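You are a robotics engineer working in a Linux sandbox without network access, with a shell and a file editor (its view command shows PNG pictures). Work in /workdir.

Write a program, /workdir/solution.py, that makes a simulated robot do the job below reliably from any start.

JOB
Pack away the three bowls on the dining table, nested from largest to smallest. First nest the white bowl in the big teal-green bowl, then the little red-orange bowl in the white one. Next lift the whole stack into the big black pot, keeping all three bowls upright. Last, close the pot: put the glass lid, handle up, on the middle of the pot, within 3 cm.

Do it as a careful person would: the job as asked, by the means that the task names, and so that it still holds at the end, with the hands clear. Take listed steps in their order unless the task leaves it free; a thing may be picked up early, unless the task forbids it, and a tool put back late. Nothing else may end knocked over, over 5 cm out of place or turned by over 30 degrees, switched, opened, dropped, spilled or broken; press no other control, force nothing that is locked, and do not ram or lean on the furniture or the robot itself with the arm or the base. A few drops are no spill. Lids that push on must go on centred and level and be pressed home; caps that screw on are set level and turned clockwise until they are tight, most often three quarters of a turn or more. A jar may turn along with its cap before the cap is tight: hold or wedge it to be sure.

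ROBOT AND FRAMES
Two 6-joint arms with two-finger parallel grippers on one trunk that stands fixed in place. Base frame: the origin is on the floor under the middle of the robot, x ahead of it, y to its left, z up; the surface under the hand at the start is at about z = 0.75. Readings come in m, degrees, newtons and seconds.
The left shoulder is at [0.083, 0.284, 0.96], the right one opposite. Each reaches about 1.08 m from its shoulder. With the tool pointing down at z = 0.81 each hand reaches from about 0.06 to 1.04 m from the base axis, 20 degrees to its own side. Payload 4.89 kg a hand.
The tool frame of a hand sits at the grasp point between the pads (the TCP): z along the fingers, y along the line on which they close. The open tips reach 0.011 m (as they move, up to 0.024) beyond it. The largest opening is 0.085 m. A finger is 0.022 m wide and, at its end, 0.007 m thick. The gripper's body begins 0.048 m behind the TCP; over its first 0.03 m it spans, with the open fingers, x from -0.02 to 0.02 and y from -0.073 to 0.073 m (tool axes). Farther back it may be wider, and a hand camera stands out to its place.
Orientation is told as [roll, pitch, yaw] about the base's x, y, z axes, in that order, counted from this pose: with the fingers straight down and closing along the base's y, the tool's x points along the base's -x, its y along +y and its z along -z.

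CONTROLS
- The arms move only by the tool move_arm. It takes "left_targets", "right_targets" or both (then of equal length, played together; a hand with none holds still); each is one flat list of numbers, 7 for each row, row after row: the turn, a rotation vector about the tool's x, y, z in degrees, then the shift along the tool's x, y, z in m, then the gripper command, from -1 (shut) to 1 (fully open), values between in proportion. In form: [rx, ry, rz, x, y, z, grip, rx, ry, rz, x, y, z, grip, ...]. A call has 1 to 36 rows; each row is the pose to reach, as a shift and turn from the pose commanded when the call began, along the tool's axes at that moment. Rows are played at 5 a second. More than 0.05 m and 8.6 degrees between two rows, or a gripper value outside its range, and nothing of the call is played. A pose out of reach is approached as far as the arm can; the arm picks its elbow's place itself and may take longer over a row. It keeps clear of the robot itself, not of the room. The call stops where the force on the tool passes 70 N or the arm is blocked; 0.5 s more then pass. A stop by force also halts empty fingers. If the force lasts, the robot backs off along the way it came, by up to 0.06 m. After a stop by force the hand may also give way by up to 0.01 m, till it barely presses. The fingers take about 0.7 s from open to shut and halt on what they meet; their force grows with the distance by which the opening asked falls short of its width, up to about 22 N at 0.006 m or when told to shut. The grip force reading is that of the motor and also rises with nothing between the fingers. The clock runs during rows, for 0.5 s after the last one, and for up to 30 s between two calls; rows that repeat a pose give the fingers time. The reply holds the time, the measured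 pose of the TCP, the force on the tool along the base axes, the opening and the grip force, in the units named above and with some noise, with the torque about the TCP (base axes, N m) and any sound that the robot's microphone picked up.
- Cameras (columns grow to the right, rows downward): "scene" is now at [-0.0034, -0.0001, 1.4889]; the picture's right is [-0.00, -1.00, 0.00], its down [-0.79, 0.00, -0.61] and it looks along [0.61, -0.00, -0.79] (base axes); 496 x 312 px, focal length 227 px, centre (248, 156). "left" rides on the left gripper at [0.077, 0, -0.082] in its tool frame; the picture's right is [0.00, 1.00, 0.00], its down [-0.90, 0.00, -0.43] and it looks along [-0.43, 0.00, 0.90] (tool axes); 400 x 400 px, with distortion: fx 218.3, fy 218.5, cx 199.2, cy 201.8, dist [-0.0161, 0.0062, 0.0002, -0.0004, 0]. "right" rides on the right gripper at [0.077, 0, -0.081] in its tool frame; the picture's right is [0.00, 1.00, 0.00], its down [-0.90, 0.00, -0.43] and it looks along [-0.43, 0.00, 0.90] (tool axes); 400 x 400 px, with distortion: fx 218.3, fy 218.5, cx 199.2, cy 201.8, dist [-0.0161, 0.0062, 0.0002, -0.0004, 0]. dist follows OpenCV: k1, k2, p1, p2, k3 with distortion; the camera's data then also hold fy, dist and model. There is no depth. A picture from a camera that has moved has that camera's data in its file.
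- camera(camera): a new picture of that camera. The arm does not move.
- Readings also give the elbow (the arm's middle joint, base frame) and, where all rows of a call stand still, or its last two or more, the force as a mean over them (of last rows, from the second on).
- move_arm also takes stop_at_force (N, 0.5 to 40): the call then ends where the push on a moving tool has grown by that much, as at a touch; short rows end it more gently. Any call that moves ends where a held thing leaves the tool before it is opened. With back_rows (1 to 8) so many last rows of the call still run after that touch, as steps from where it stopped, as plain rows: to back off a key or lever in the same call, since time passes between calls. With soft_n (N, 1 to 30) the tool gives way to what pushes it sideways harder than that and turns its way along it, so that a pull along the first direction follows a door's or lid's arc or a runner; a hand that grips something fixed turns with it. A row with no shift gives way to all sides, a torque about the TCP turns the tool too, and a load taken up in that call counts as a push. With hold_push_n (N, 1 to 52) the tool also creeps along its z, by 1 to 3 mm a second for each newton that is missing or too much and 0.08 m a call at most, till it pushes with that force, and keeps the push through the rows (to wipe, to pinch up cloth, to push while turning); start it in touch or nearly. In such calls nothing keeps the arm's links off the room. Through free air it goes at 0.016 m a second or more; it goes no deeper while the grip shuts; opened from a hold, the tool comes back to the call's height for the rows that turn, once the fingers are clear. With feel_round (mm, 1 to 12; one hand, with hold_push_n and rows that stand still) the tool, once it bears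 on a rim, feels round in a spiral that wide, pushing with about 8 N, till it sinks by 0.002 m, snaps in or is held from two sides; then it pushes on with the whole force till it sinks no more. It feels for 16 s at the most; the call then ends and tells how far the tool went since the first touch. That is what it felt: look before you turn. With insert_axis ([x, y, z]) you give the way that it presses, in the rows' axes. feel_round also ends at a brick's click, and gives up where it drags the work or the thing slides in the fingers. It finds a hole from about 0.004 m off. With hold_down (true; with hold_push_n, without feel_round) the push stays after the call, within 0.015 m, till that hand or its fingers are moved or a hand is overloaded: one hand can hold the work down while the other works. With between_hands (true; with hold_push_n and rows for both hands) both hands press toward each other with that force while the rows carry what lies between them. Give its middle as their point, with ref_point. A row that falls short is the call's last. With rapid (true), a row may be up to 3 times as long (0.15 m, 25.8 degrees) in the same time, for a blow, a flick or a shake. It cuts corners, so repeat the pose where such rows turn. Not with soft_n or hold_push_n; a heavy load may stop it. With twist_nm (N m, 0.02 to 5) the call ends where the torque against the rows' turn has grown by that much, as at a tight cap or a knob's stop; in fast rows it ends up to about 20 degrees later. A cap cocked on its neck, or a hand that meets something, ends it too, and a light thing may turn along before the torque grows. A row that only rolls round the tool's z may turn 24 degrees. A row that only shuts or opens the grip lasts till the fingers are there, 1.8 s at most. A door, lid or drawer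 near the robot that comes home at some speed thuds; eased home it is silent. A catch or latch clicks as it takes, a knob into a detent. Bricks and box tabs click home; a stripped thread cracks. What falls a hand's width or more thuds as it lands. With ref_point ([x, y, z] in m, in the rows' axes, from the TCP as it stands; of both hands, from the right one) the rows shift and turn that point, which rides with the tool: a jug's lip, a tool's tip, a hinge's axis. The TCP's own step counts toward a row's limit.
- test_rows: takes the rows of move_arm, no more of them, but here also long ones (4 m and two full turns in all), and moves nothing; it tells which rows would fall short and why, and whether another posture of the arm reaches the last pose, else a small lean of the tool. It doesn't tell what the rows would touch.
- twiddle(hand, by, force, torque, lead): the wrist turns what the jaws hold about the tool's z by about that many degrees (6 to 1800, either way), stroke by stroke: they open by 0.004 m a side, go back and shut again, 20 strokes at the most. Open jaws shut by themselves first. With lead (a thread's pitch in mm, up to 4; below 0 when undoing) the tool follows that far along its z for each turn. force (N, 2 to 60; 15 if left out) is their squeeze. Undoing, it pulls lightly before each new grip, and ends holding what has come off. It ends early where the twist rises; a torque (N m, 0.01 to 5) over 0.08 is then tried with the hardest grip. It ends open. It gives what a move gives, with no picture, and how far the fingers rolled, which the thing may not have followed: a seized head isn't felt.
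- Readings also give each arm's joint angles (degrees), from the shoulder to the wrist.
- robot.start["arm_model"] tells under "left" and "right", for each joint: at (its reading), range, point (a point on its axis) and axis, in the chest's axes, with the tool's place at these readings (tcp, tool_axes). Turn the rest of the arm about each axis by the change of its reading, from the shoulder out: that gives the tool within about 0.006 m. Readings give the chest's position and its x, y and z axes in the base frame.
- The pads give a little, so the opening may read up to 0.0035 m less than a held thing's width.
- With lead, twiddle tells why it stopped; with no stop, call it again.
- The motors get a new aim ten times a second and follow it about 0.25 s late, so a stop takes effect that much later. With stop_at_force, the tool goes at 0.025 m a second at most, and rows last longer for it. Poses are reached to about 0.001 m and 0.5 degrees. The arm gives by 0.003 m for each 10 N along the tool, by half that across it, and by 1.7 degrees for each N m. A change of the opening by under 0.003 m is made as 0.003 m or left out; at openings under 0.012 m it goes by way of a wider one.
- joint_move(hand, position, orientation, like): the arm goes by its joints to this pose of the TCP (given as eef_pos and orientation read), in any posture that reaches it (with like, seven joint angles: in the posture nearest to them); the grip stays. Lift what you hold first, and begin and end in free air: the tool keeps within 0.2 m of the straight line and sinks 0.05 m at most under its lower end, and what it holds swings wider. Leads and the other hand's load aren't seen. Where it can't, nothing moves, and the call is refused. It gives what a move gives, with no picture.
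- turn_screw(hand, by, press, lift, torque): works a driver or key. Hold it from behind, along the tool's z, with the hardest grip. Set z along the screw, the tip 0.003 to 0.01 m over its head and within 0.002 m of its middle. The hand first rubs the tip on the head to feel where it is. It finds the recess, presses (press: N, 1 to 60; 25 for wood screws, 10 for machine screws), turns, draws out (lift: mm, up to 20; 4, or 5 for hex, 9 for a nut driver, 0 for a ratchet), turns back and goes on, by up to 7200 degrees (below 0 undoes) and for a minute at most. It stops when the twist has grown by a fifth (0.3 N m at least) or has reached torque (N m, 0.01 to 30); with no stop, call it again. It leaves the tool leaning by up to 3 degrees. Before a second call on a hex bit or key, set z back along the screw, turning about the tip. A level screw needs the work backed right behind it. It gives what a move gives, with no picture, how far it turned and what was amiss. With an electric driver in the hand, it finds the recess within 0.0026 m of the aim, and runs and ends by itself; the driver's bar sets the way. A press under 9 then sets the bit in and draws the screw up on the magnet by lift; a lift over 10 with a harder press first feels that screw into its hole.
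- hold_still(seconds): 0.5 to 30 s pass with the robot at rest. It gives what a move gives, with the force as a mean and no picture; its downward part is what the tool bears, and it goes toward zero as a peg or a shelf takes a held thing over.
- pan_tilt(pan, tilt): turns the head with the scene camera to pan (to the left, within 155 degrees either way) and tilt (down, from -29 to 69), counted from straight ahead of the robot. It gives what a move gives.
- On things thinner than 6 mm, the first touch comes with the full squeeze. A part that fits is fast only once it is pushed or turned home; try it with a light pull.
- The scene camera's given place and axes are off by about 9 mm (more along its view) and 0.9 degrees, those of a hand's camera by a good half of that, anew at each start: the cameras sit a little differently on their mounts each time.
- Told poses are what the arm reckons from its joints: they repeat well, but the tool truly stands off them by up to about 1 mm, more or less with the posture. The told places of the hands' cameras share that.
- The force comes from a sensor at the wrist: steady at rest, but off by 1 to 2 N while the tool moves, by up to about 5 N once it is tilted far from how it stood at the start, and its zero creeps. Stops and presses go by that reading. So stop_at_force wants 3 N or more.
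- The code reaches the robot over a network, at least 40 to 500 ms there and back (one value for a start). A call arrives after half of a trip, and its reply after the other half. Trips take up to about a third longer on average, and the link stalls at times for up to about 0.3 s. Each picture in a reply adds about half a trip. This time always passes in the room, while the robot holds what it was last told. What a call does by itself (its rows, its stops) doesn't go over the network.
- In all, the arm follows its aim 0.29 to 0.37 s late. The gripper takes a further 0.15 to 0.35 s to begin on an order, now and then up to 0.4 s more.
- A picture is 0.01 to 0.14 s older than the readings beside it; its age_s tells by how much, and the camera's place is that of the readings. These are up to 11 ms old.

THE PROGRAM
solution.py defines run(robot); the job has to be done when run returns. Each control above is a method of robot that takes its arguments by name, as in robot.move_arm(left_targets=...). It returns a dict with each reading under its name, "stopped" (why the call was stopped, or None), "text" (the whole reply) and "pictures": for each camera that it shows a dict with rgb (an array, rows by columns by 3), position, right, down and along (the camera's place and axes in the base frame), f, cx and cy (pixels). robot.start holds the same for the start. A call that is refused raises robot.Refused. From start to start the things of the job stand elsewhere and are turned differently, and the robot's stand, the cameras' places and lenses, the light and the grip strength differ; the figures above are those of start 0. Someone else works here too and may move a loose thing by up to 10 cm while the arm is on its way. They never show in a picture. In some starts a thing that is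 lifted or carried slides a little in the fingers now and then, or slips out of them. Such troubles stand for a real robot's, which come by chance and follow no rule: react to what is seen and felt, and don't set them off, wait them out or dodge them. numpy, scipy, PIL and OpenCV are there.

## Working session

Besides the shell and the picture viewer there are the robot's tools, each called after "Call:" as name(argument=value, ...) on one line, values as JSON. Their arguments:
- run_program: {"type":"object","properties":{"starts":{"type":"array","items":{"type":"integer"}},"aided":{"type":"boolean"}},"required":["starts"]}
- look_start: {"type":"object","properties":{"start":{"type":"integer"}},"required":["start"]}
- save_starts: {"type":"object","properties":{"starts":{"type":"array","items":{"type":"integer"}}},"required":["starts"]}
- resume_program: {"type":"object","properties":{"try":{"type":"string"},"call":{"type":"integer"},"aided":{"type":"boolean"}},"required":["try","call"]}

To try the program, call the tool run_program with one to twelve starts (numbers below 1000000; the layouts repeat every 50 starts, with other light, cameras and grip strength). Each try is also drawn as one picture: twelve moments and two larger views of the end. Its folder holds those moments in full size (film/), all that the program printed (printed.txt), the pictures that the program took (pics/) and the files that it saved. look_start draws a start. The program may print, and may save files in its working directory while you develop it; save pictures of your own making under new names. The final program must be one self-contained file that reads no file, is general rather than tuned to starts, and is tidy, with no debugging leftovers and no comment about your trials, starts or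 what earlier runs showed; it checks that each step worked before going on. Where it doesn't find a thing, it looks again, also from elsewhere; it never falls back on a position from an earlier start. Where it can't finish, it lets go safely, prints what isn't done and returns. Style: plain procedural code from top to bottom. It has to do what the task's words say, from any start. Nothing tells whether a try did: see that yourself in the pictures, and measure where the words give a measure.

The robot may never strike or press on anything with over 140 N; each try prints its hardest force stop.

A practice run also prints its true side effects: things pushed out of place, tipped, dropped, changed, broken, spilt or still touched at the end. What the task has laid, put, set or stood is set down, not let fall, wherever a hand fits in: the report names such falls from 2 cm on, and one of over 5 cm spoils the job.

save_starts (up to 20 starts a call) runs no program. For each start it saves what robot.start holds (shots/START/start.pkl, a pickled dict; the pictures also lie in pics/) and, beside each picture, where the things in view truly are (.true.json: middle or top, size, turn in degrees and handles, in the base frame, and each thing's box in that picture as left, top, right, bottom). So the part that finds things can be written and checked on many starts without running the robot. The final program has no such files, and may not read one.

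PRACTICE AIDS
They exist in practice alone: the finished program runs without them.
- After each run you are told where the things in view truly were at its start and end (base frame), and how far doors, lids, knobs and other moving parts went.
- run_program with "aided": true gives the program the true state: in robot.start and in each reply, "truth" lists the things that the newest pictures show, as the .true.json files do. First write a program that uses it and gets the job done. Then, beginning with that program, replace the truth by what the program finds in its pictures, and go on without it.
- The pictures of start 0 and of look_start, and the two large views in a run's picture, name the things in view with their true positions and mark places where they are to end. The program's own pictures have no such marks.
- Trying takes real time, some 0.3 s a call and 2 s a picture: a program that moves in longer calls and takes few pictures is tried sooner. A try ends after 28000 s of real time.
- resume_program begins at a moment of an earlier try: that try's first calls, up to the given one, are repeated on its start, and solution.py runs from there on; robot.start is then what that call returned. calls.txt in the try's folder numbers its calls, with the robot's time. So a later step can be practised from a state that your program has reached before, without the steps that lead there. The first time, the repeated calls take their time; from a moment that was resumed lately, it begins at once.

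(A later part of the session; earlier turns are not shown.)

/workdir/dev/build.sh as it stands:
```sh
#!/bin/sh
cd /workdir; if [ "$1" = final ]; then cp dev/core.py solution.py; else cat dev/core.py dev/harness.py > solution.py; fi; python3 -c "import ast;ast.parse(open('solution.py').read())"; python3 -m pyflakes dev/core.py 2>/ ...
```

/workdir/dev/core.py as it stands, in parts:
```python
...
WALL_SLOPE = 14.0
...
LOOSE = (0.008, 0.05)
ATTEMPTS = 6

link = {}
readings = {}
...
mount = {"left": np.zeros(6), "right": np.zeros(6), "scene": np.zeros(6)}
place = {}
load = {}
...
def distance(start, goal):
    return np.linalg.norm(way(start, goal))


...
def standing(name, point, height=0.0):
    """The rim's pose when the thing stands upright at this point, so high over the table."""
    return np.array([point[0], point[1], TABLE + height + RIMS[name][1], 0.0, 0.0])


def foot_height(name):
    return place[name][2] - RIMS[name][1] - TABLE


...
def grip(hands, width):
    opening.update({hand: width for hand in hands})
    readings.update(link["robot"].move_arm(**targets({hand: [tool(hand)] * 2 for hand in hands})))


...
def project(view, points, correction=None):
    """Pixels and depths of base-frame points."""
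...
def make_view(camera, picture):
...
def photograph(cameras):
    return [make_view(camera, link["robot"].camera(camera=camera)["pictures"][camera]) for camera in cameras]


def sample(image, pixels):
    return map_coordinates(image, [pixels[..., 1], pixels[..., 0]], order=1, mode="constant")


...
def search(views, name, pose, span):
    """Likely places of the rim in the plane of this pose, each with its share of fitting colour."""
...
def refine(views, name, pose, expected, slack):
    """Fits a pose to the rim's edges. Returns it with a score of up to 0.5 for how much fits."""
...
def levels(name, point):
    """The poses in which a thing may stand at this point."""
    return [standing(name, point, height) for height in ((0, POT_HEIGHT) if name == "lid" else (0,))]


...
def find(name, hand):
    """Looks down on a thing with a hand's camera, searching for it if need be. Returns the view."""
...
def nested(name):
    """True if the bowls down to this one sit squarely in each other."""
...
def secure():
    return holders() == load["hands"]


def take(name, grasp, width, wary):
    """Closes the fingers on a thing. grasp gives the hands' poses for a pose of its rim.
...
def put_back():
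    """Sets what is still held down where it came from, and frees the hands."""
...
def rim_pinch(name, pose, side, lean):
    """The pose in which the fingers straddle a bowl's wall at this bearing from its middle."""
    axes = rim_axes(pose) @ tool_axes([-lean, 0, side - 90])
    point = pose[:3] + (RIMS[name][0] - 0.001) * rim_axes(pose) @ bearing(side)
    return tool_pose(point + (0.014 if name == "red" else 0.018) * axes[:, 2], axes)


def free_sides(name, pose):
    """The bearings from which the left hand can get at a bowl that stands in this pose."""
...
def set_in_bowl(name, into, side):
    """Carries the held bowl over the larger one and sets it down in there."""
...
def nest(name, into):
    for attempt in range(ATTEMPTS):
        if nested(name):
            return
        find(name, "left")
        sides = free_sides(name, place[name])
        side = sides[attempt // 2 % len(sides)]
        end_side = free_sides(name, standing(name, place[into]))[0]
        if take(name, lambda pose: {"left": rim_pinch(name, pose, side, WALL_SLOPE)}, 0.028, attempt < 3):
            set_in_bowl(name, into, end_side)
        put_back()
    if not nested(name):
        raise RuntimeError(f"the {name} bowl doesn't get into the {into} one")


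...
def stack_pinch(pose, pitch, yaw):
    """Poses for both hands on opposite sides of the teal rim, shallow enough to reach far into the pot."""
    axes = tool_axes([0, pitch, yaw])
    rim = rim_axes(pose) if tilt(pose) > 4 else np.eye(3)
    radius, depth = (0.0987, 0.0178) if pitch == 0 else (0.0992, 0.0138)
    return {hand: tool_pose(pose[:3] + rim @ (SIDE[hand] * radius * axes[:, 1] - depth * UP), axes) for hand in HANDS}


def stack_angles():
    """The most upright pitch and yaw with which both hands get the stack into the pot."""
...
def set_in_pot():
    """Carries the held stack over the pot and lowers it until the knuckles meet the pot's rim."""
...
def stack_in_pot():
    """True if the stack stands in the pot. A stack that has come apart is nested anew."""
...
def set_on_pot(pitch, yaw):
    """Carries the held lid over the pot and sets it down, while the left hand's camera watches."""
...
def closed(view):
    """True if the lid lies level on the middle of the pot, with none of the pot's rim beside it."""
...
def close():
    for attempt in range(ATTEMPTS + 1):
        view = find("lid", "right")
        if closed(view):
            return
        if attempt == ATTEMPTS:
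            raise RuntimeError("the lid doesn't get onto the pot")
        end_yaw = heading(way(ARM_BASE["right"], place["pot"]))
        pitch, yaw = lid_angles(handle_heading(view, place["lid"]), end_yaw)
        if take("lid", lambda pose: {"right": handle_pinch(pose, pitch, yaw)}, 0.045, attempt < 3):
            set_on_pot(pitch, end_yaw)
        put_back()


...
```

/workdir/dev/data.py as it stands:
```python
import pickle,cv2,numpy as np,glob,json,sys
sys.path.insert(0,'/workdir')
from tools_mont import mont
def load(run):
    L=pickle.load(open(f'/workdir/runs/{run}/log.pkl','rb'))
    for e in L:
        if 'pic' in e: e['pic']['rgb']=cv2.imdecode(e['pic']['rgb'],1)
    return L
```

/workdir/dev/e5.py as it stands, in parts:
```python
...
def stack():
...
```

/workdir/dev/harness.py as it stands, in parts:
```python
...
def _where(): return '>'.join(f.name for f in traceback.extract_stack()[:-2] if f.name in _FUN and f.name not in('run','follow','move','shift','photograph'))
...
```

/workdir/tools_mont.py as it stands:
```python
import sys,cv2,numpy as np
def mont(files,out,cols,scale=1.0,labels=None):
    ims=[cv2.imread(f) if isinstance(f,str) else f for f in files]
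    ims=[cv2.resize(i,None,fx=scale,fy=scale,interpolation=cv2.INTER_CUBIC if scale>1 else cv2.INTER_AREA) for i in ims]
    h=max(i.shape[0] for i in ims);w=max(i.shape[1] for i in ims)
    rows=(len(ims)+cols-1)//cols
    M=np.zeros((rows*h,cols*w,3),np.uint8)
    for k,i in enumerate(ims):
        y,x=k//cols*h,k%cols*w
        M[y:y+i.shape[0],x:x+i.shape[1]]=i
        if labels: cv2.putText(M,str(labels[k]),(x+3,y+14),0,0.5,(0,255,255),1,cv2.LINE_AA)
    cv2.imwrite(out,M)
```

View /workdir/runs/012_start55/film.png

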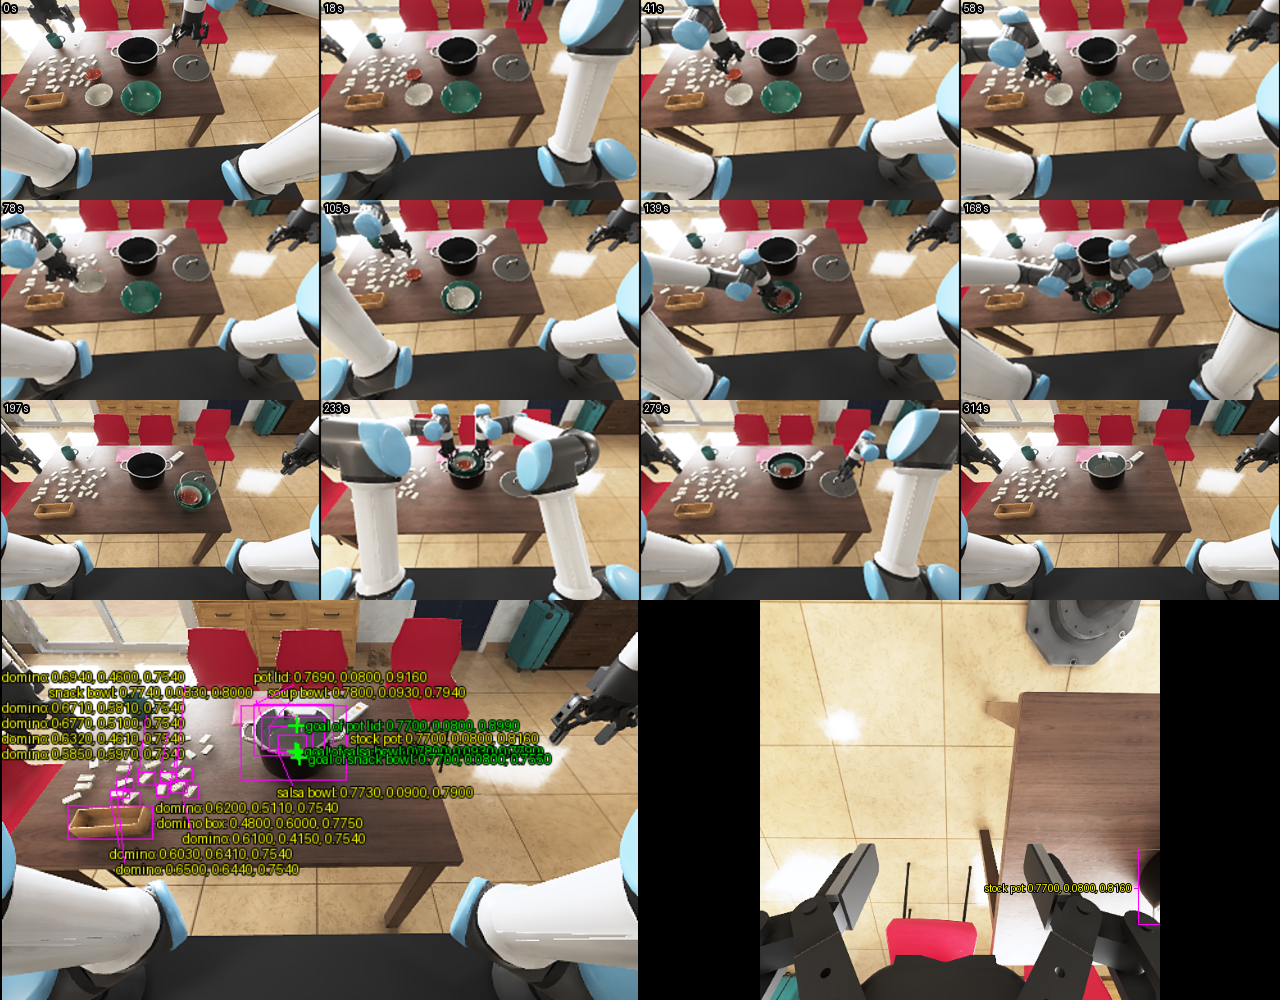

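```bash
cd /workdir; python3 - <<'EOF'
s=open('dev/core.py').read()
def rep(a,b):
    global s
    assert s.count(a)==1,(s.count(a),a)
    s=s.replace(a,b)
rep('ATTEMPTS = 6','ATTEMPTS = 10')
rep('''    for attempt in range(ATTEMPTS):
        if nested(name):
            return
        find(name, "left")
        sides = free_sides(name, place[name])
        side = sides[attempt // 2 % len(sides)]
        end_side = free_sides(name, standing(name, place[into]))[0]
        if take(name, lambda pose: {"left": rim_pinch(name, pose, side, WALL_SLOPE)}, 0.028, attempt < 3):
            set_in_bowl(name, into, end_side)
        put_back()
''','''    misses = 0
    for _ in range(ATTEMPTS):
        if nested(name):
            return
        find(name, "left")
        sides = free_sides(name, place[name])
        side = sides[misses // 2 % len(sides)]
        end_side = free_sides(name, standing(name, place[into]))[0]
        if take(name, lambda pose: {"left": rim_pinch(name, pose, side, WALL_SLOPE)}, 0.028, misses < 4):
            set_in_bowl(name, into, end_side)
        else:
            misses += 1
        put_back()
''')
rep('''    for attempt in range(ATTEMPTS):
        if stack_in_pot():
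            return
        pitch, yaw = stack_angles()
        if take("teal", lambda pose: stack_pinch(pose, pitch, yaw), 0.028, attempt < 3):
            set_in_pot()
        put_back()
''','''    misses = 0
    for _ in range(ATTEMPTS):
        if stack_in_pot():
            return
        pitch, yaw = stack_angles()
        if take("teal", lambda pose: stack_pinch(pose, pitch, yaw), 0.028, misses < 4):
            set_in_pot()
        else:
            misses += 1
        put_back()
''')
rep('''    for attempt in range(ATTEMPTS + 1):
        view = find("lid", "right")
        if closed(view):
            return
        if attempt == ATTEMPTS:
            raise RuntimeError("the lid doesn't get onto the pot")
''','''    misses = 0
    for _ in range(ATTEMPTS):
        view = find("lid", "right")
        if closed(view):
            return
''')
rep('''0.045, attempt < 3):
            set_on_pot(pitch, end_yaw)
        put_back()
''','''0.045, misses < 4):
            set_on_pot(pitch, end_yaw)
        else:
            misses += 1
        put_back()
    if not closed(find("lid", "right")):
        raise RuntimeError("the lid doesn't get onto the pot")
''')
open('dev/core.py','w').write(s)
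EOF
cat > dev/x3.py <<'EOF'

# ---- experiment: forced releases in transit
_carry=carry; _todo={'white':2,'red':2,'lid':2}; _rng=[]
def carry(offset,step=0.025,angles=None,**o):
    name=load['name']
    if not _rng: _rng.append(np.random.default_rng(int(abs(link['robot'].start['right_eef_pos'][0])*1e4)))
    n=np.linalg.norm(offset[:2])
    if _todo.get(name,0)>0 and n>0.04 and 'put_back' not in _where():
        f=_rng[0].uniform(0.15,0.6)*(2.5 if name=='lid' and angles is not None else 1); _todo[name]-=1
        if _carry(offset*f,step,angles):
            tgt={'white':'teal','red':'teal','lid':'pot'}[name]; d=distance(place[name],place[tgt]); p=place[name].copy(); h=foot_height(name)
            w=readings[load['hands'][0]+'_width']; grip(load['hands'],w+0.008); link['robot'].hold_still(seconds=1.5); grip(load['hands'],0); photograph(['scene']); t=_W[name]
            print(f"REL {name} h{h:.2f} go{distance(p,load['origin']):.2f} to{d:.2f} -> tilt{t['tilt']} foot{t['foot_top_z'][0]:.3f} slid{distance(p,np.array(t['centre'])):.2f} to{distance(place[tgt],np.array(t['centre'])):.2f}")
        return secure()
    return _carry(offset,step,angles,**o)
EOF
cat dev/core.py dev/harness.py dev/x3.py > solution.py
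cat > dev/t7.py <<'EOF'
import sys; sys.path.insert(0,'/workdir/dev')
from data import *
import core as C, os
def setup(e):
    C.readings.update(e['read']); C.mount.update(e['mount']); C.place.clear(); C.place.update(e['place']); return C.make_view(e['cam'],e['pic'])
if __name__=='__main__':
  for r in sorted(os.listdir('/workdir/runs')):
    if not r.startswith('012'): continue
    L=load(r); out=[]
    for e in ([e for e in L if e['tag']=='stow>stack_in_pot>find'][-1],[e for e in L if e['tag']=='close>find'][-1],[e for e in L if e['tag']=='close>find'][0]):
        v=setup(e); best=(0,0,0)
        c=e['known']['pot' if 'stow' in e['tag'] else 'lid']['centre']
        for g in C.levels('lid',c):
            for st,col in C.search([v],'lid',g,0.18):
                p,sc=C.refine([v],'lid',st,g,C.LOOSE); best=max(best,(sc*(0.3+0.7*col),sc,col))
        out.append(' '.join(f'{x:.2f}' for x in best))
    print(r,' | '.join(out))
EOF
python3 dev/t7.py
```

```text
012_start14 0.21 0.36 0.41 | 0.38 0.38 1.00 | 0.48 0.48 1.00
012_start15 0.20 0.34 0.42 | 0.41 0.41 1.00 | 0.45 0.45 1.00
012_start16 0.19 0.45 0.16 | 0.36 0.36 1.00 | 0.45 0.45 1.00
012_start17 0.20 0.37 0.36 | 0.36 0.36 1.00 | 0.48 0.48 1.00
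012_start18 0.21 0.47 0.22 | 0.38 0.38 1.00 | 0.48 0.48 1.00
012_start19 0.21 0.36 0.39 | 0.37 0.37 1.00 | 0.46 0.46 1.00
012_start50 0.18 0.47 0.13 | 0.44 0.44 1.00 | 0.48 0.48 1.00
012_start51 0.22 0.37 0.42 | 0.35 0.35 1.00 | 0.47 0.47 1.00
012_start52 0.22 0.45 0.26 | 0.39 0.39 1.00 | 0.42 0.42 1.00
012_start53 0.22 0.38 0.41 | 0.45 0.45 1.00 | 0.45 0.45 1.00
012_start54 0.19 0.46 0.15 | 0.42 0.42 1.00 | 0.46 0.46 1.00
012_start55 0.25 0.39 0.49 | 0.38 0.38 1.00 | 0.44 0.44 1.00
```

Call:
run_program(starts=[56,57,58,59,60,61], aided=true)

```text
start 56: the program ran to its end; ended at 312 s after 255 calls; force stops 0; side effects: bowl was dropped, not set down; soup bowl was let fall 9 cm into its place; picture: runs/013_start56/film.png
truly, at the start (base frame, m): soup bowl middle [0.395, 0.343, 0.783], turned -176.0 degrees; snack bowl middle [0.358, 0.098, 0.796], turned -2.0 degrees; salsa bowl middle [0.56, 0.37, 0.772], turned 90.0 degrees; stock pot top [0.67, 0.08, 0.755], turned 90.0 degrees; pot lid middle [0.583, -0.28, 0.783], turned 89.0 degrees; stock pot middle [0.67, 0.08, 0.816], turned 90.0 degrees; domino middle [0.514, 0.409, 0.754], turned 160.0 degrees; domino middle [0.532, 0.461, 0.754], turned 137.0 degrees; domino middle [0.594, 0.46, 0.754], turned 152.0 degrees; domino middle [0.52, 0.511, 0.754], turned -176.0 degrees; domino middle [0.577, 0.51, 0.754], turned -118.0 degrees; domino middle [0.642, 0.493, 0.754], turned 164.0 degrees; domino middle [0.684, 0.462, 0.754], turned -129.0 degrees; domino middle [0.709, 0.404, 0.754], turned 158.0 degrees; domino middle [0.571, 0.581, 0.754], turned 157.0 degrees; domino middle [0.485, 0.597, 0.754], turned -26.0 degrees
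truly, at the end (base frame, m): soup bowl middle [0.36, 0.264, 0.792], turned -173.0 degrees; snack bowl middle [0.358, 0.097, 0.796], turned -2.0 degrees; salsa bowl middle [0.56, 0.37, 0.772], turned 90.0 degrees; stock pot top [0.67, 0.08, 0.755], turned 90.0 degrees; pot lid middle [0.583, -0.28, 0.783], turned 89.0 degrees; stock pot middle [0.67, 0.08, 0.816], turned 90.0 degrees; domino middle [0.52, 0.511, 0.754], turned -176.0 degrees; domino middle [0.485, 0.597, 0.754], turned -26.0 degrees; domino middle [0.532, 0.461, 0.754], turned 137.0 degrees; domino box middle [0.378, 0.642, 0.775], turned 91.0 degrees; domino middle [0.577, 0.51, 0.754], turned -118.0 degrees; domino middle [0.514, 0.409, 0.754], turned 160.0 degrees; domino middle [0.503, 0.641, 0.754], turned -84.0 degrees; domino middle [0.571, 0.581, 0.754], turned 157.0 degrees; domino middle [0.594, 0.46, 0.754], turned 152.0 degrees; domino middle [0.55, 0.644, 0.754], turned 123.0 degrees
truly, parts that move: remote cooler key slides from 0 (shut) to 2 (open) mm: -0 at the start, -0 to -0 on the way, -0 at the end; remote warmer key slides from 0 (shut) to 2 (open) mm: -0 at the start, -0 to -0 on the way, -0 at the end
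REL white h0.11 go0.13 to0.23 -> tilt0 foot0.750 slid0.01 to0.24
REL white h0.11 go0.09 to0.14 -> tilt16 foot0.737 slid0.03 to0.17
Stopped, because the white bowl doesn't get into the teal one. Not done: nest the white bowl; nest the red bowl; lift the stack into the pot; put the lid on the pot.
clock 312.3 | t80 nest>set_in_bowl>lift>carry>carry: row 7 (left hand): the held thing left  z0.95/1.10 | t296 none:white@track

start 57: the program ran to its end; ended at 347 s after 260 calls; force stops 0; side effects: domino was pushed out of place; bowl was dropped, not set down; pot lid was dropped, not set down; soup bowl was let fall 9 cm into its place; pot lid was let fall 8 cm into its place; picture: runs/013_start57/film.png
truly, at the start (base frame, m): soup bowl middle [0.378, 0.178, 0.783], turned 165.0 degrees; snack bowl middle [0.44, -0.05, 0.796], turned 90.0 degrees; salsa bowl middle [0.61, 0.27, 0.772], turned 90.0 degrees; stock pot top [0.72, -0.02, 0.755], turned 90.0 degrees; pot lid middle [0.597, -0.382, 0.783], turned -71.0 degrees; stock pot middle [0.72, -0.02, 0.816], turned 90.0 degrees; domino middle [0.564, 0.309, 0.754], turned 160.0 degrees; domino middle [0.582, 0.361, 0.754], turned 137.0 degrees; domino middle [0.644, 0.36, 0.754], turned 152.0 degrees; domino middle [0.57, 0.411, 0.754], turned -176.0 degrees; domino middle [0.627, 0.41, 0.754], turned -118.0 degrees; domino middle [0.692, 0.393, 0.754], turned 164.0 degrees; domino middle [0.734, 0.362, 0.754], turned -129.0 degrees; domino middle [0.759, 0.304, 0.754], turned 158.0 degrees; domino middle [0.621, 0.481, 0.754], turned 157.0 degrees
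truly, at the end (base frame, m): soup bowl middle [0.718, -0.016, 0.794], turned 177.0 degrees; snack bowl middle [0.72, -0.024, 0.8], turned 89.0 degrees; salsa bowl middle [0.718, -0.021, 0.79], turned 101.0 degrees; stock pot top [0.72, -0.02, 0.755], turned 90.0 degrees; pot lid middle [0.637, -0.276, 0.846], turned -157.0 degrees; stock pot middle [0.72, -0.02, 0.816], turned 90.0 degrees; domino box middle [0.43, 0.5, 0.775], turned 94.0 degrees; domino middle [0.535, 0.497, 0.754], turned -26.0 degrees; domino middle [0.553, 0.541, 0.754], turned -84.0 degrees; domino middle [0.6, 0.544, 0.754], turned 123.0 degrees; domino middle [0.57, 0.411, 0.754], turned -176.0 degrees; domino middle [0.621, 0.481, 0.754], turned 157.0 degrees; domino middle [0.533, 0.683, 0.754], turned -53.0 degrees; domino middle [0.584, 0.672, 0.754], turned -86.0 degrees; domino middle [0.589, 0.371, 0.754], turned 158.0 degrees; domino middle [0.627, 0.41, 0.754], turned -118.0 degrees
truly, parts that move: remote cooler key slides from 0 (shut) to 2 (open) mm: -0 at the start, -0 to -0 on the way, -0 at the end; remote warmer key slides from 0 (shut) to 2 (open) mm: -0 at the start, -0 to -0 on the way, -0 at the end; remote power key slides from 0 (shut) to 2 (open) mm: -0 at the start, -0 to -0 on the way, -0 at the end
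REL white h0.11 go0.07 to0.16 -> tilt0 foot0.750 slid0.02 to0.19
REL white h0.11 go0.10 to0.09 -> tilt0 foot0.757 slid0.08 to0.01
REL red h0.12 go0.05 to0.31 -> tilt0 foot0.750 slid0.02 to0.33
REL red h0.11 go0.17 to0.16 -> tilt0 foot0.750 slid0.02 to0.18
REL lid h0.16 go0.14 to0.24 -> tilt32 foot0.724 slid0.03 to0.27
Done: the bowls are nested in the closed pot.
clock 346.8 | t168 none:red@track | t320 MOVED lid 0.130 | t329 none:lid@find

start 58: the program ran to its end; ended at 596 s after 455 calls; force stops 0; side effects: pot lid was dropped, not set down; pot lid was let fall 8 cm into its place; picture: runs/013_start58/film.png
truly, at the start (base frame, m): soup bowl middle [0.388, 0.237, 0.783], turned 159.0 degrees; snack bowl middle [0.428, -0.019, 0.796], turned 172.0 degrees; salsa bowl middle [0.61, 0.32, 0.772], turned 90.0 degrees; stock pot top [0.72, 0.03, 0.755], turned 90.0 degrees; pot lid middle [0.52, -0.28, 0.783], turned 90.0 degrees; stock pot middle [0.72, 0.03, 0.816], turned 90.0 degrees; domino middle [0.564, 0.359, 0.754], turned 160.0 degrees; domino middle [0.582, 0.411, 0.754], turned 137.0 degrees; domino middle [0.644, 0.41, 0.754], turned 152.0 degrees; domino middle [0.57, 0.461, 0.754], turned -176.0 degrees
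truly, at the end (base frame, m): soup bowl middle [0.722, 0.031, 0.794], turned 103.0 degrees; snack bowl middle [0.72, 0.029, 0.8], turned 166.0 degrees; salsa bowl middle [0.724, 0.018, 0.79], turned 74.0 degrees; stock pot top [0.72, 0.03, 0.755], turned 90.0 degrees; pot lid middle [0.585, -0.133, 0.856], turned 33.0 degrees; stock pot middle [0.72, 0.03, 0.816], turned 90.0 degrees; domino box middle [0.43, 0.55, 0.775], turned 94.0 degrees; domino middle [0.535, 0.547, 0.754], turned -26.0 degrees; domino middle [0.553, 0.591, 0.754], turned -84.0 degrees; domino middle [0.57, 0.461, 0.754], turned -176.0 degrees; domino middle [0.6, 0.594, 0.754], turned 123.0 degrees; domino middle [0.582, 0.411, 0.754], turned 137.0 degrees; domino middle [0.621, 0.531, 0.754], turned 157.0 degrees; domino middle [0.627, 0.46, 0.754], turned -118.0 degrees; domino middle [0.561, 0.364, 0.754], turned 161.0 degrees; domino middle [0.644, 0.41, 0.754], turned 152.0 degrees
truly, parts that move: remote cooler key slides from 0 (shut) to 2 (open) mm: -0 at the start, -0 to -0 on the way, -0 at the end; remote warmer key slides from 0 (shut) to 2 (open) mm: -0 at the start, -0 to -0 on the way, -0 at the end; remote power key slides from 0 (shut) to 2 (open) mm: -0 at the start, -0 to -0 on the way, -0 at the end
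REL white h0.11 go0.03 to0.23 -> tilt0 foot0.750 slid0.01 to0.23
REL white h0.11 go0.08 to0.15 -> tilt19 foot0.733 slid0.02 to0.16
REL red h0.12 go0.12 to0.27 -> tilt0 foot0.750 slid0.03 to0.30
REL red h0.11 go0.14 to0.16 -> tilt0 foot0.750 slid0.01 to0.17
REL lid h0.16 go0.21 to0.16 -> tilt0 foot0.750 slid0.10 to0.26
REL lid h0.16 go0.10 to0.16 -> tilt40 foot0.738 slid0.06 to0.21
Done: the bowls are nested in the closed pot.
clock 596.2 | t82 MOVED white 0.032 | t232 none:white@find | t253 none:white@track | t261 none:white@track | t263 nest>set_in_bowl>lift>carry>carry: row 6 (left hand): the held thing left  z0.94/1.10 | t538 MOVED lid 0.114 | t577 MOVED lid 0.087

start 59: the program ran to its end; ended at 162 s after 117 calls; force stops 0; side effects: bowl was dropped, not set down; soup bowl was let fall 10 cm into its place; picture: runs/013_start59/film.png
truly, at the start (base frame, m): soup bowl middle [0.376, 0.216, 0.783], turned -88.0 degrees; snack bowl middle [0.44, 0.0, 0.796], turned 90.0 degrees; salsa bowl middle [0.61, 0.32, 0.772], turned 90.0 degrees; stock pot top [0.72, 0.03, 0.755], turned 90.0 degrees; pot lid middle [0.47, -0.308, 0.783], turned 176.0 degrees; stock pot middle [0.72, 0.03, 0.816], turned 90.0 degrees; domino middle [0.644, 0.41, 0.754], turned 152.0 degrees; domino middle [0.692, 0.443, 0.754], turned 164.0 degrees; domino middle [0.627, 0.46, 0.754], turned -118.0 degrees; domino middle [0.734, 0.412, 0.754], turned -129.0 degrees; domino middle [0.582, 0.411, 0.754], turned 137.0 degrees; domino middle [0.57, 0.461, 0.754], turned -176.0 degrees; domino middle [0.684, 0.528, 0.754], turned 126.0 degrees; domino middle [0.621, 0.531, 0.754], turned 157.0 degrees; domino middle [0.564, 0.359, 0.754], turned 160.0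 degrees; domino middle [0.759, 0.354, 0.754], turned 158.0 degrees
truly, at the end (base frame, m): soup bowl middle [0.405, 0.145, 0.797], turned -92.0 degrees; snack bowl middle [0.441, -0.003, 0.796], turned 90.0 degrees; salsa bowl middle [0.61, 0.32, 0.772], turned 90.0 degrees; pot lid middle [0.47, -0.308, 0.783], turned 176.0 degrees; stock pot middle [0.72, 0.03, 0.816], turned 90.0 degrees; domino box middle [0.43, 0.55, 0.775], turned 94.0 degrees; domino middle [0.535, 0.547, 0.754], turned -26.0 degrees; domino middle [0.553, 0.591, 0.754], turned -84.0 degrees; domino middle [0.57, 0.461, 0.754], turned -176.0 degrees; domino middle [0.6, 0.594, 0.754], turned 123.0 degrees; domino middle [0.582, 0.411, 0.754], turned 137.0 degrees; domino middle [0.621, 0.531, 0.754], turned 157.0 degrees; domino middle [0.627, 0.46, 0.754], turned -118.0 degrees; domino middle [0.564, 0.359, 0.754], turned 160.0 degrees; domino middle [0.644, 0.41, 0.754], turned 152.0 degrees; domino middle [0.684, 0.528, 0.754], turned 126.0 degrees
truly, parts that move: remote cooler key slides from 0 (shut) to 2 (open) mm: -0 at the start, -0 to -0 on the way, -0 at the end; remote warmer key slides from 0 (shut) to 2 (open) mm: -0 at the start, -0 to -0 on the way, -0 at the end; remote power key slides from 0 (shut) to 2 (open) mm: -0 at the start, -0 to -0 on the way, -0 at the end
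REL white h0.11 go0.07 to0.15 -> tilt0 foot0.750 slid0.04 to0.19
REL white h0.12 go0.09 to0.10 -> tilt32 foot0.723 slid0.05 to0.15
Stopped, because the white rim is nowhere to be seen. Not done: nest the white bowl; nest the red bowl; lift the stack into the pot; put the lid on the pot.
clock 162.1 | t126 none:white@find | t133 none:white@spot_from_head | t135 none:white@spot_from_head | t138 none:white@spot_from_head | t141 none:white@find | t144 none:white@find | t147 none:white@find | t150 none:white@find | t153 none:white@find | t157 none:white@find

start 60: the program ran to its end; ended at 466 s after 371 calls; force stops 0; side effects: pot lid was dropped, not set down; salsa bowl was dropped, not set down; pot lid was let fall 9 cm into its place; picture: runs/013_start60/film.png
truly, at the start (base frame, m): soup bowl middle [0.432, 0.29, 0.783], turned 165.0 degrees; snack bowl middle [0.515, 0.031, 0.796], turned 94.0 degrees; salsa bowl middle [0.66, 0.37, 0.772], turned 90.0 degrees; stock pot top [0.77, 0.08, 0.755], turned 90.0 degrees; pot lid middle [0.691, -0.28, 0.783], turned -176.0 degrees; stock pot middle [0.77, 0.08, 0.816], turned 90.0 degrees; domino middle [0.614, 0.409, 0.754], turned 160.0 degrees; domino middle [0.632, 0.461, 0.754], turned 137.0 degrees; domino middle [0.694, 0.46, 0.754], turned 152.0 degrees; domino middle [0.62, 0.511, 0.754], turned -176.0 degrees; domino middle [0.677, 0.51, 0.754], turned -118.0 degrees; domino middle [0.742, 0.493, 0.754], turned 164.0 degrees; domino middle [0.784, 0.462, 0.754], turned -129.0 degrees; domino middle [0.585, 0.597, 0.754], turned -26.0 degrees; domino middle [0.671, 0.581, 0.754], turned 157.0 degrees; domino box middle [0.48, 0.6, 0.775], turned 94.0 degrees
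truly, at the end (base frame, m): soup bowl middle [0.77, 0.085, 0.794], turned 89.0 degrees; snack bowl middle [0.77, 0.079, 0.8], turned 99.0 degrees; salsa bowl middle [0.77, 0.084, 0.79], turned 89.0 degrees; stock pot top [0.77, 0.08, 0.755], turned 90.0 degrees; pot lid middle [0.705, -0.191, 0.844], turned -151.0 degrees; stock pot middle [0.77, 0.08, 0.816], turned 90.0 degrees; domino box middle [0.48, 0.6, 0.775], turned 94.0 degrees; domino middle [0.585, 0.597, 0.754], turned -26.0 degrees; domino middle [0.62, 0.511, 0.754], turned -176.0 degrees; domino middle [0.609, 0.416, 0.754], turned 160.0 degrees; domino middle [0.632, 0.461, 0.754], turned 137.0 degrees; domino middle [0.603, 0.641, 0.754], turned -84.0 degrees; domino middle [0.677, 0.51, 0.754], turned -118.0 degrees; domino middle [0.671, 0.581, 0.754], turned 157.0 degrees; domino middle [0.65, 0.644, 0.754], turned 123.0 degrees; domino middle [0.694, 0.46, 0.754], turned 152.0 degrees
truly, parts that move: remote cooler key slides from 0 (shut) to 2 (open) mm: -0 at the start, -0 to -0 on the way, -0 at the end; remote warmer key slides from 0 (shut) to 2 (open) mm: -0 at the start, -0 to -0 on the way, -0 at the end; remote power key slides from 0 (shut) to 2 (open) mm: -0 at the start, -0 to -0 on the way, -0 at the end
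REL white h0.11 go0.14 to0.13 -> tilt15 foot0.732 slid0.03 to0.16
REL white h0.11 go0.12 to0.06 -> tilt0 foot0.757 slid0.07 to0.01
REL red h0.16 go0.15 to0.23 -> tilt0 foot0.750 slid0.02 to0.24
REL red h0.16 go0.10 to0.14 -> tilt0 foot0.750 slid0.01 to0.16
REL lid h0.16 go0.13 to0.24 -> tilt31 foot0.723 slid0.04 to0.28
Stopped, because the hand can't reach both the lid and the pot. Not done: put the lid on the pot.
clock 466.0 | t197 none:white@track | t205 none:white@track | t437 MOVED lid 0.109 | t445 none:lid@find

start 61: the program ran to its end; ended at 603 s after 483 calls; force stops 0; side effects: none; picture: runs/013_start61/film.png
truly, at the start (base frame, m): soup bowl middle [0.426, 0.365, 0.783], turned 156.0 degrees; snack bowl middle [0.404, 0.084, 0.796], turned 103.0 degrees; salsa bowl middle [0.61, 0.37, 0.772], turned 90.0 degrees; stock pot top [0.72, 0.08, 0.755], turned 90.0 degrees; pot lid middle [0.538, -0.283, 0.783], turned 18.0 degrees; stock pot middle [0.72, 0.08, 0.816], turned 90.0 degrees; domino middle [0.564, 0.409, 0.754], turned 160.0 degrees; domino middle [0.582, 0.461, 0.754], turned 137.0 degrees; domino middle [0.57, 0.511, 0.754], turned -176.0 degrees; domino middle [0.644, 0.46, 0.754], turned 152.0 degrees; domino middle [0.627, 0.51, 0.754], turned -118.0 degrees; domino middle [0.692, 0.493, 0.754], turned 164.0 degrees; domino middle [0.621, 0.581, 0.754], turned 157.0 degrees; domino middle [0.535, 0.597, 0.754], turned -26.0 degrees; domino box middle [0.43, 0.6, 0.775], turned 94.0 degrees; domino middle [0.734, 0.462, 0.754], turned -129.0 degrees
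truly, at the end (base frame, m): soup bowl middle [0.71, 0.081, 0.794], turned 80.0 degrees; snack bowl middle [0.719, 0.08, 0.8], turned 105.0 degrees; salsa bowl middle [0.71, 0.079, 0.79], turned 12.0 degrees; stock pot top [0.72, 0.08, 0.755], turned 90.0 degrees; pot lid middle [0.72, 0.078, 0.916], turned 37.0 degrees; stock pot middle [0.72, 0.08, 0.816], turned 90.0 degrees; domino box middle [0.43, 0.6, 0.775], turned 94.0 degrees; domino middle [0.535, 0.597, 0.754], turned -26.0 degrees; domino middle [0.57, 0.511, 0.754], turned -176.0 degrees; domino middle [0.582, 0.461, 0.754], turned 137.0 degrees; domino middle [0.56, 0.414, 0.754], turned 161.0 degrees; domino middle [0.553, 0.641, 0.754], turned -84.0 degrees; domino middle [0.627, 0.51, 0.754], turned -118.0 degrees; domino middle [0.621, 0.581, 0.754], turned 157.0 degrees; domino middle [0.6, 0.644, 0.754], turned 123.0 degrees; domino middle [0.644, 0.46, 0.754], turned 152.0 degrees
truly, parts that move: remote cooler key slides from 0 (shut) to 2 (open) mm: -0 at the start, -0 to -0 on the way, -0 at the end; remote warmer key slides from 0 (shut) to 2 (open) mm: -0 at the start, -0 to -0 on the way, -0 at the end; remote power key slides from 0 (shut) to 2 (open) mm: -0 at the start, -0 to -0 on the way, -0 at the end
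REL white h0.12 go0.10 to0.19 -> tilt0 foot0.750 slid0.03 to0.21
REL white h0.11 go0.07 to0.14 -> tilt17 foot0.735 slid0.02 to0.16
REL red h0.11 go0.22 to0.15 -> tilt0 foot0.750 slid0.02 to0.17
REL red h0.12 go0.04 to0.12 -> tilt0 foot0.750 slid0.02 to0.14
REL lid h0.16 go0.09 to0.31 -> tilt0 foot0.750 slid0.00 to0.31
REL lid h0.16 go0.13 to0.18 -> tilt0 foot0.750 slid0.09 to0.26
Done: the bowls are nested in the closed pot.
clock 603.2 | t158 none:white@track | t201 none:white@find | t226 none:white@find | t244 none:white@track | t251 none:white@track | t514 MOVED lid 0.091 | t550 MOVED lid 0.063
```

```bash
cd /workdir; cat > dev/v2.py <<'EOF'
import sys; sys.path.insert(0,'/workdir/dev')
from data import *
ims=[];lab=[]
for r in ('013_start56','013_start57','013_start58','013_start59','013_start60','013_start61'):
    L=load(r); n=0
    for i,e in enumerate(L):
        for k in ('white','lid'):
            if e['tag'].endswith('find') and not e['load'] and e['known'][k]['tilt']>10 and k in e['truth'] and (e['tag'].startswith('nest>find') or k=='lid') and n<3:
                ims.append(e['pic']['rgb'][...,::-1].copy()); lab.append(f"{r[9:]} {i} {k} {e['known'][k]['tilt']}"); n+=1
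mont(ims,'/workdir/v/a.png',5,0.7,lab); print(lab)
EOF
python3 dev/v2.py; grep -n "spot white\|TRUE white\|STOP\|TRUE teal" runs/013_start56/log.txt | sed -n 22,62p | cut -c1-170
```

```text
['56 30 white 16', '56 33 white 16', '56 36 white 16', '57 60 lid 32', '57 62 lid 32', '58 24 white 19', '58 27 white 19', '58 30 white 19', '59 24 white 32', '59 28 white 32', '59 29 white 32', '60 18 white 15', '60 21 white 15', '60 24 white 15', '61 24 white 17', '61 27 white 17', '61 30 white 17']
95:      TRUE white [0.385, 0.335, 0.783] yaw -165.0 tilt 0 [0.75, 0.815]
102:      spot white left span 0.04 geo 0.03 cpu 0.4 NONE
105:      spot white left span 0.18 geo 0.49 cpu 0.2 [0.3852 0.3354 0.8134] tilt 0.1 ERR [0.2 0.4] dz 0.1 truetilt 0
109:      spot white left span 0.12 geo 0.48 cpu 0.1 [0.3852 0.3358 0.8131] tilt 0.1 ERR [0.2 0.8] dz -0.2 truetilt 0
112:      spot white left span 0.006 geo 0.22 cpu 0.1 [0.3853 0.3355 0.8132] tilt 0.1 ERR [0.3 0.5] dz -0.1 truetilt 0
115:      TRUE white [0.385, 0.34, 0.803] yaw -165.0 tilt 3 [0.765, 0.841]
117:      spot white left span 0.025 geo 0.11 cpu 0.2 [0.3845 0.3399 0.8334] tilt 2.3 ERR [-0.5 -0.1] dz 5.1 truetilt 3
123:      TRUE white [0.36, 0.264, 0.792] yaw -173.0 tilt 16 [0.737, 0.846]
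130:      spot white left span 0.04 geo 0.05 cpu 0.4 NONE
133:      spot white left span 0.18 geo 0.27 cpu 0.3 [0.3636 0.2647 0.8161] tilt 1.6 ERR [3.6 0.7] dz 15.8 truetilt 16
137:      spot white left span 0.12 geo 0.18 cpu 0.1 [0.3735 0.2369 0.8159] tilt 1.6 ERR [13.5 -27.1] dz 15.6 truetilt 16
143:      spot white left span 0.04 geo 0.04 cpu 0.4 NONE
146:      spot white left span 0.18 geo 0.23 cpu 0.3 [0.3657 0.2641 0.8133] tilt 1.0 ERR [5.7 0.1] dz 13.0 truetilt 16
150:      spot white left span 0.12 geo 0.14 cpu 0.1 [0.3746 0.2299 0.8132] tilt 1.1 ERR [14.6 -34.1] dz 12.9 truetilt 16
156:      spot white left span 0.04 geo 0.03 cpu 0.5 NONE
159:      spot white left span 0.18 geo 0.25 cpu 0.3 [0.3648 0.2650 0.8133] tilt 1.5 ERR [4.8 1.0] dz 13.0 truetilt 16
163:      spot white left span 0.12 geo 0.11 cpu 0.1 [0.3807 0.2467 0.8131] tilt 1.5 ERR [20.7 -17.3] dz 12.8 truetilt 16
169:      spot white left span 0.04 geo 0.05 cpu 0.4 NONE
172:      spot white left span 0.18 geo 0.29 cpu 0.3 [0.3619 0.2651 0.8181] tilt 1.9 ERR [1.9 1.1] dz 17.8 truetilt 16
176:      spot white left span 0.12 geo 0.08 cpu 0.1 [0.3750 0.2560 0.8181] tilt 1.9 ERR [15.0 -8.0] dz 17.8 truetilt 16
182:      spot white left span 0.04 geo 0.03 cpu 0.4 NONE
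185:      spot white left span 0.18 geo 0.29 cpu 0.3 [0.3609 0.2655 0.8200] tilt 2.6 ERR [0.9 1.5] dz 19.7 truetilt 16
189:      spot white left span 0.12 geo 0.10 cpu 0.1 [0.3621 0.2418 0.8199] tilt 2.6 ERR [2.1 -22.2] dz 19.6 truetilt 16
195:      spot white left span 0.04 geo 0.03 cpu 0.5 NONE
198:      spot white left span 0.18 geo 0.25 cpu 0.3 [0.3648 0.2643 0.8150] tilt 1.6 ERR [4.8 0.3] dz 14.7 truetilt 16
202:      spot white left span 0.12 geo 0.16 cpu 0.1 [0.3605 0.2308 0.8150] tilt 1.6 ERR [0.5 -33.2] dz 14.7 truetilt 16
208:      spot white left span 0.04 geo 0.03 cpu 0.4 NONE
211:      spot white left span 0.18 geo 0.21 cpu 0.3 [0.3675 0.2641 0.8114] tilt 1.3 ERR [7.5 0.1] dz 11.1 truetilt 16
215:      spot white left span 0.12 geo 0.02 cpu 0.1 NONE
222:      spot white left span 0.04 geo 0.04 cpu 0.4 NONE
```

View /workdir/v/a.png

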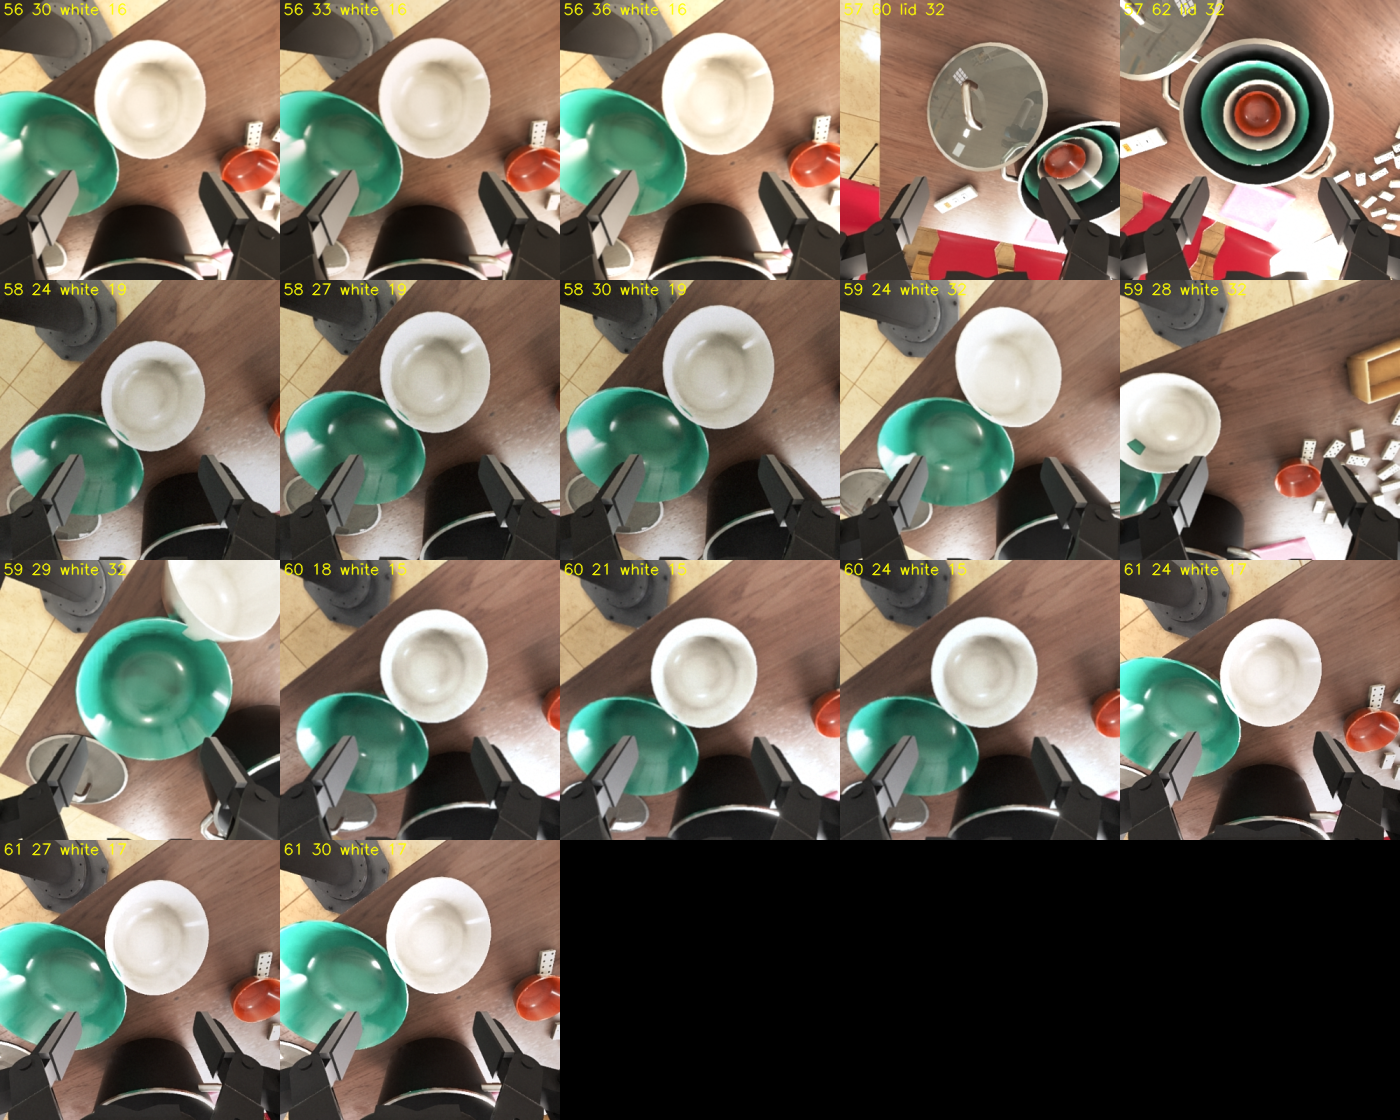

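```bash
cd /workdir; cat > dev/t8.py <<'EOF'
import sys; sys.path.insert(0,'/workdir/dev')
from t7 import *
ims=[];lab=[]
for r in sorted(os.listdir('/workdir/runs')):
    if r[:3] not in('007','011','012'): continue
    L=load(r); out=[]
    E=[e for e in L if e['tag']=='close>find']
    for e in ([e for e in L if e['tag']=='stow>stack_in_pot>find'][-1],E[-1],E[0]):
        v=setup(e); k='pot' if 'stow' in e['tag'] else 'lid'; t=e['known'][k]; p=C.standing(k,t['centre'],t['foot_top_z'][0]-.75)
        a=np.linspace(0,6.28,60); pts=np.vstack([p[:3]+f*.1254*np.c_[np.cos(a),np.sin(a),0*a] for f in np.linspace(.6,.95,8)])
        px=C.project(v,pts)[0]; rgb=np.stack([C.sample(v['rgb'][...,c],px) for c in range(3)],1); ok=C.sample(v['clear'],px)>.5; rgb=rgb[ok]
        top=rgb.max(1); sat=(top-rgb.min(1)-5)/top
        out.append(f"sat50 {np.median(sat):.2f} sat70 {np.percentile(sat,70):.2f} top30 {np.percentile(top,30):3.0f} sh {np.mean((sat<.3)&(top>45)):.2f}" if k=='lid' else f"sh {np.mean((sat<.3)&(top>45)):.2f}")
    print(r[4:],' | '.join(out))
    if len(ims)<10 and r[:3]=='012': ims.append(E[-1]['pic']['rgb'][...,::-1].copy())
mont(ims,'/workdir/v/a.png',5,0.5)
EOF
python3 dev/t8.py
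```

```text
start0 sh 0.17 | sat50 0.07 sat70 0.08 top30  99 sh 1.00 | sat50 0.00 sat70 0.02 top30  95 sh 1.00
start2 sh 0.15 | sat50 0.04 sat70 0.05 top30 152 sh 1.00 | sat50 0.12 sat70 0.14 top30 143 sh 1.00
start3 sh 0.19 | sat50 0.01 sat70 0.02 top30 103 sh 1.00 | sat50 0.14 sat70 0.15 top30 110 sh 1.00
start5 sh 0.15 | sat50 0.02 sat70 0.03 top30 128 sh 1.00 | sat50 0.11 sat70 0.13 top30 129 sh 1.00
start6 sh 0.20 | sat50 0.10 sat70 0.11 top30 108 sh 1.00 | sat50 0.23 sat70 0.24 top30 115 sh 1.00
start7 sh 0.09 | sat50 0.06 sat70 0.07 top30 151 sh 1.00 | sat50 0.04 sat70 0.06 top30 149 sh 1.00
start1 sh 0.27 | sat50 0.02 sat70 0.03 top30 115 sh 1.00 | sat50 0.11 sat70 0.13 top30 120 sh 1.00
start10 sh 0.15 | sat50 0.03 sat70 0.04 top30  84 sh 1.00 | sat50 0.06 sat70 0.08 top30 107 sh 1.00
start11 sh 0.15 | sat50 0.06 sat70 0.06 top30 163 sh 1.00 | sat50 0.06 sat70 0.07 top30 158 sh 1.00
start12 sh 0.32 | sat50 0.04 sat70 0.04 top30 158 sh 1.00 | sat50 0.15 sat70 0.16 top30 136 sh 1.00
start13 sh 0.28 | sat50 0.05 sat70 0.06 top30 125 sh 1.00 | sat50 0.07 sat70 0.09 top30 123 sh 1.00
start4 sh 0.16 | sat50 0.03 sat70 0.04 top30 137 sh 1.00 | sat50 0.12 sat70 0.13 top30 105 sh 1.00
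start8 sh 0.20 | sat50 0.11 sat70 0.12 top30 144 sh 1.00 | sat50 0.23 sat70 0.24 top30 154 sh 1.00
start9 sh 0.22 | sat50 0.03 sat70 0.05 top30 154 sh 1.00 | sat50 0.08 sat70 0.10 top30 159 sh 1.00
start14 sh 0.27 | sat50 0.04 sat70 0.04 top30 106 sh 1.00 | sat50 0.15 sat70 0.16 top30 128 sh 1.00
start15 sh 0.23 | sat50 0.10 sat70 0.10 top30 133 sh 1.00 | sat50 0.19 sat70 0.21 top30 161 sh 1.00
start16 sh 0.15 | sat50 0.16 sat70 0.17 top30 133 sh 1.00 | sat50 0.02 sat70 0.04 top30 123 sh 1.00
start17 sh 0.15 | sat50 0.02 sat70 0.03 top30 129 sh 1.00 | sat50 0.14 sat70 0.16 top30 148 sh 1.00
start18 sh 0.25 | sat50 0.04 sat70 0.05 top30 126 sh 1.00 | sat50 0.16 sat70 0.17 top30 150 sh 1.00
start19 sh 0.15 | sat50 0.02 sat70 0.03 top30 140 sh 1.00 | sat50 0.09 sat70 0.11 top30 156 sh 1.00
start50 sh 0.13 | sat50 0.12 sat70 0.13 top30 132 sh 1.00 | sat50 0.23 sat70 0.24 top30 129 sh 1.00
start51 sh 0.17 | sat50 0.10 sat70 0.12 top30 118 sh 1.00 | sat50 -0.00 sat70 0.01 top30  90 sh 1.00
start52 sh 0.28 | sat50 0.04 sat70 0.05 top30 114 sh 1.00 | sat50 0.11 sat70 0.13 top30 123 sh 1.00
start53 sh 0.16 | sat50 0.01 sat70 0.03 top30  98 sh 1.00 | sat50 0.09 sat70 0.10 top30 102 sh 1.00
start54 sh 0.16 | sat50 0.01 sat70 0.02 top30 105 sh 1.00 | sat50 0.10 sat70 0.11 top30 106 sh 1.00
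start55 sh 0.30 | sat50 0.05 sat70 0.06 top30 140 sh 1.00 | sat50 0.04 sat70 0.05 top30 140 sh 1.00
```

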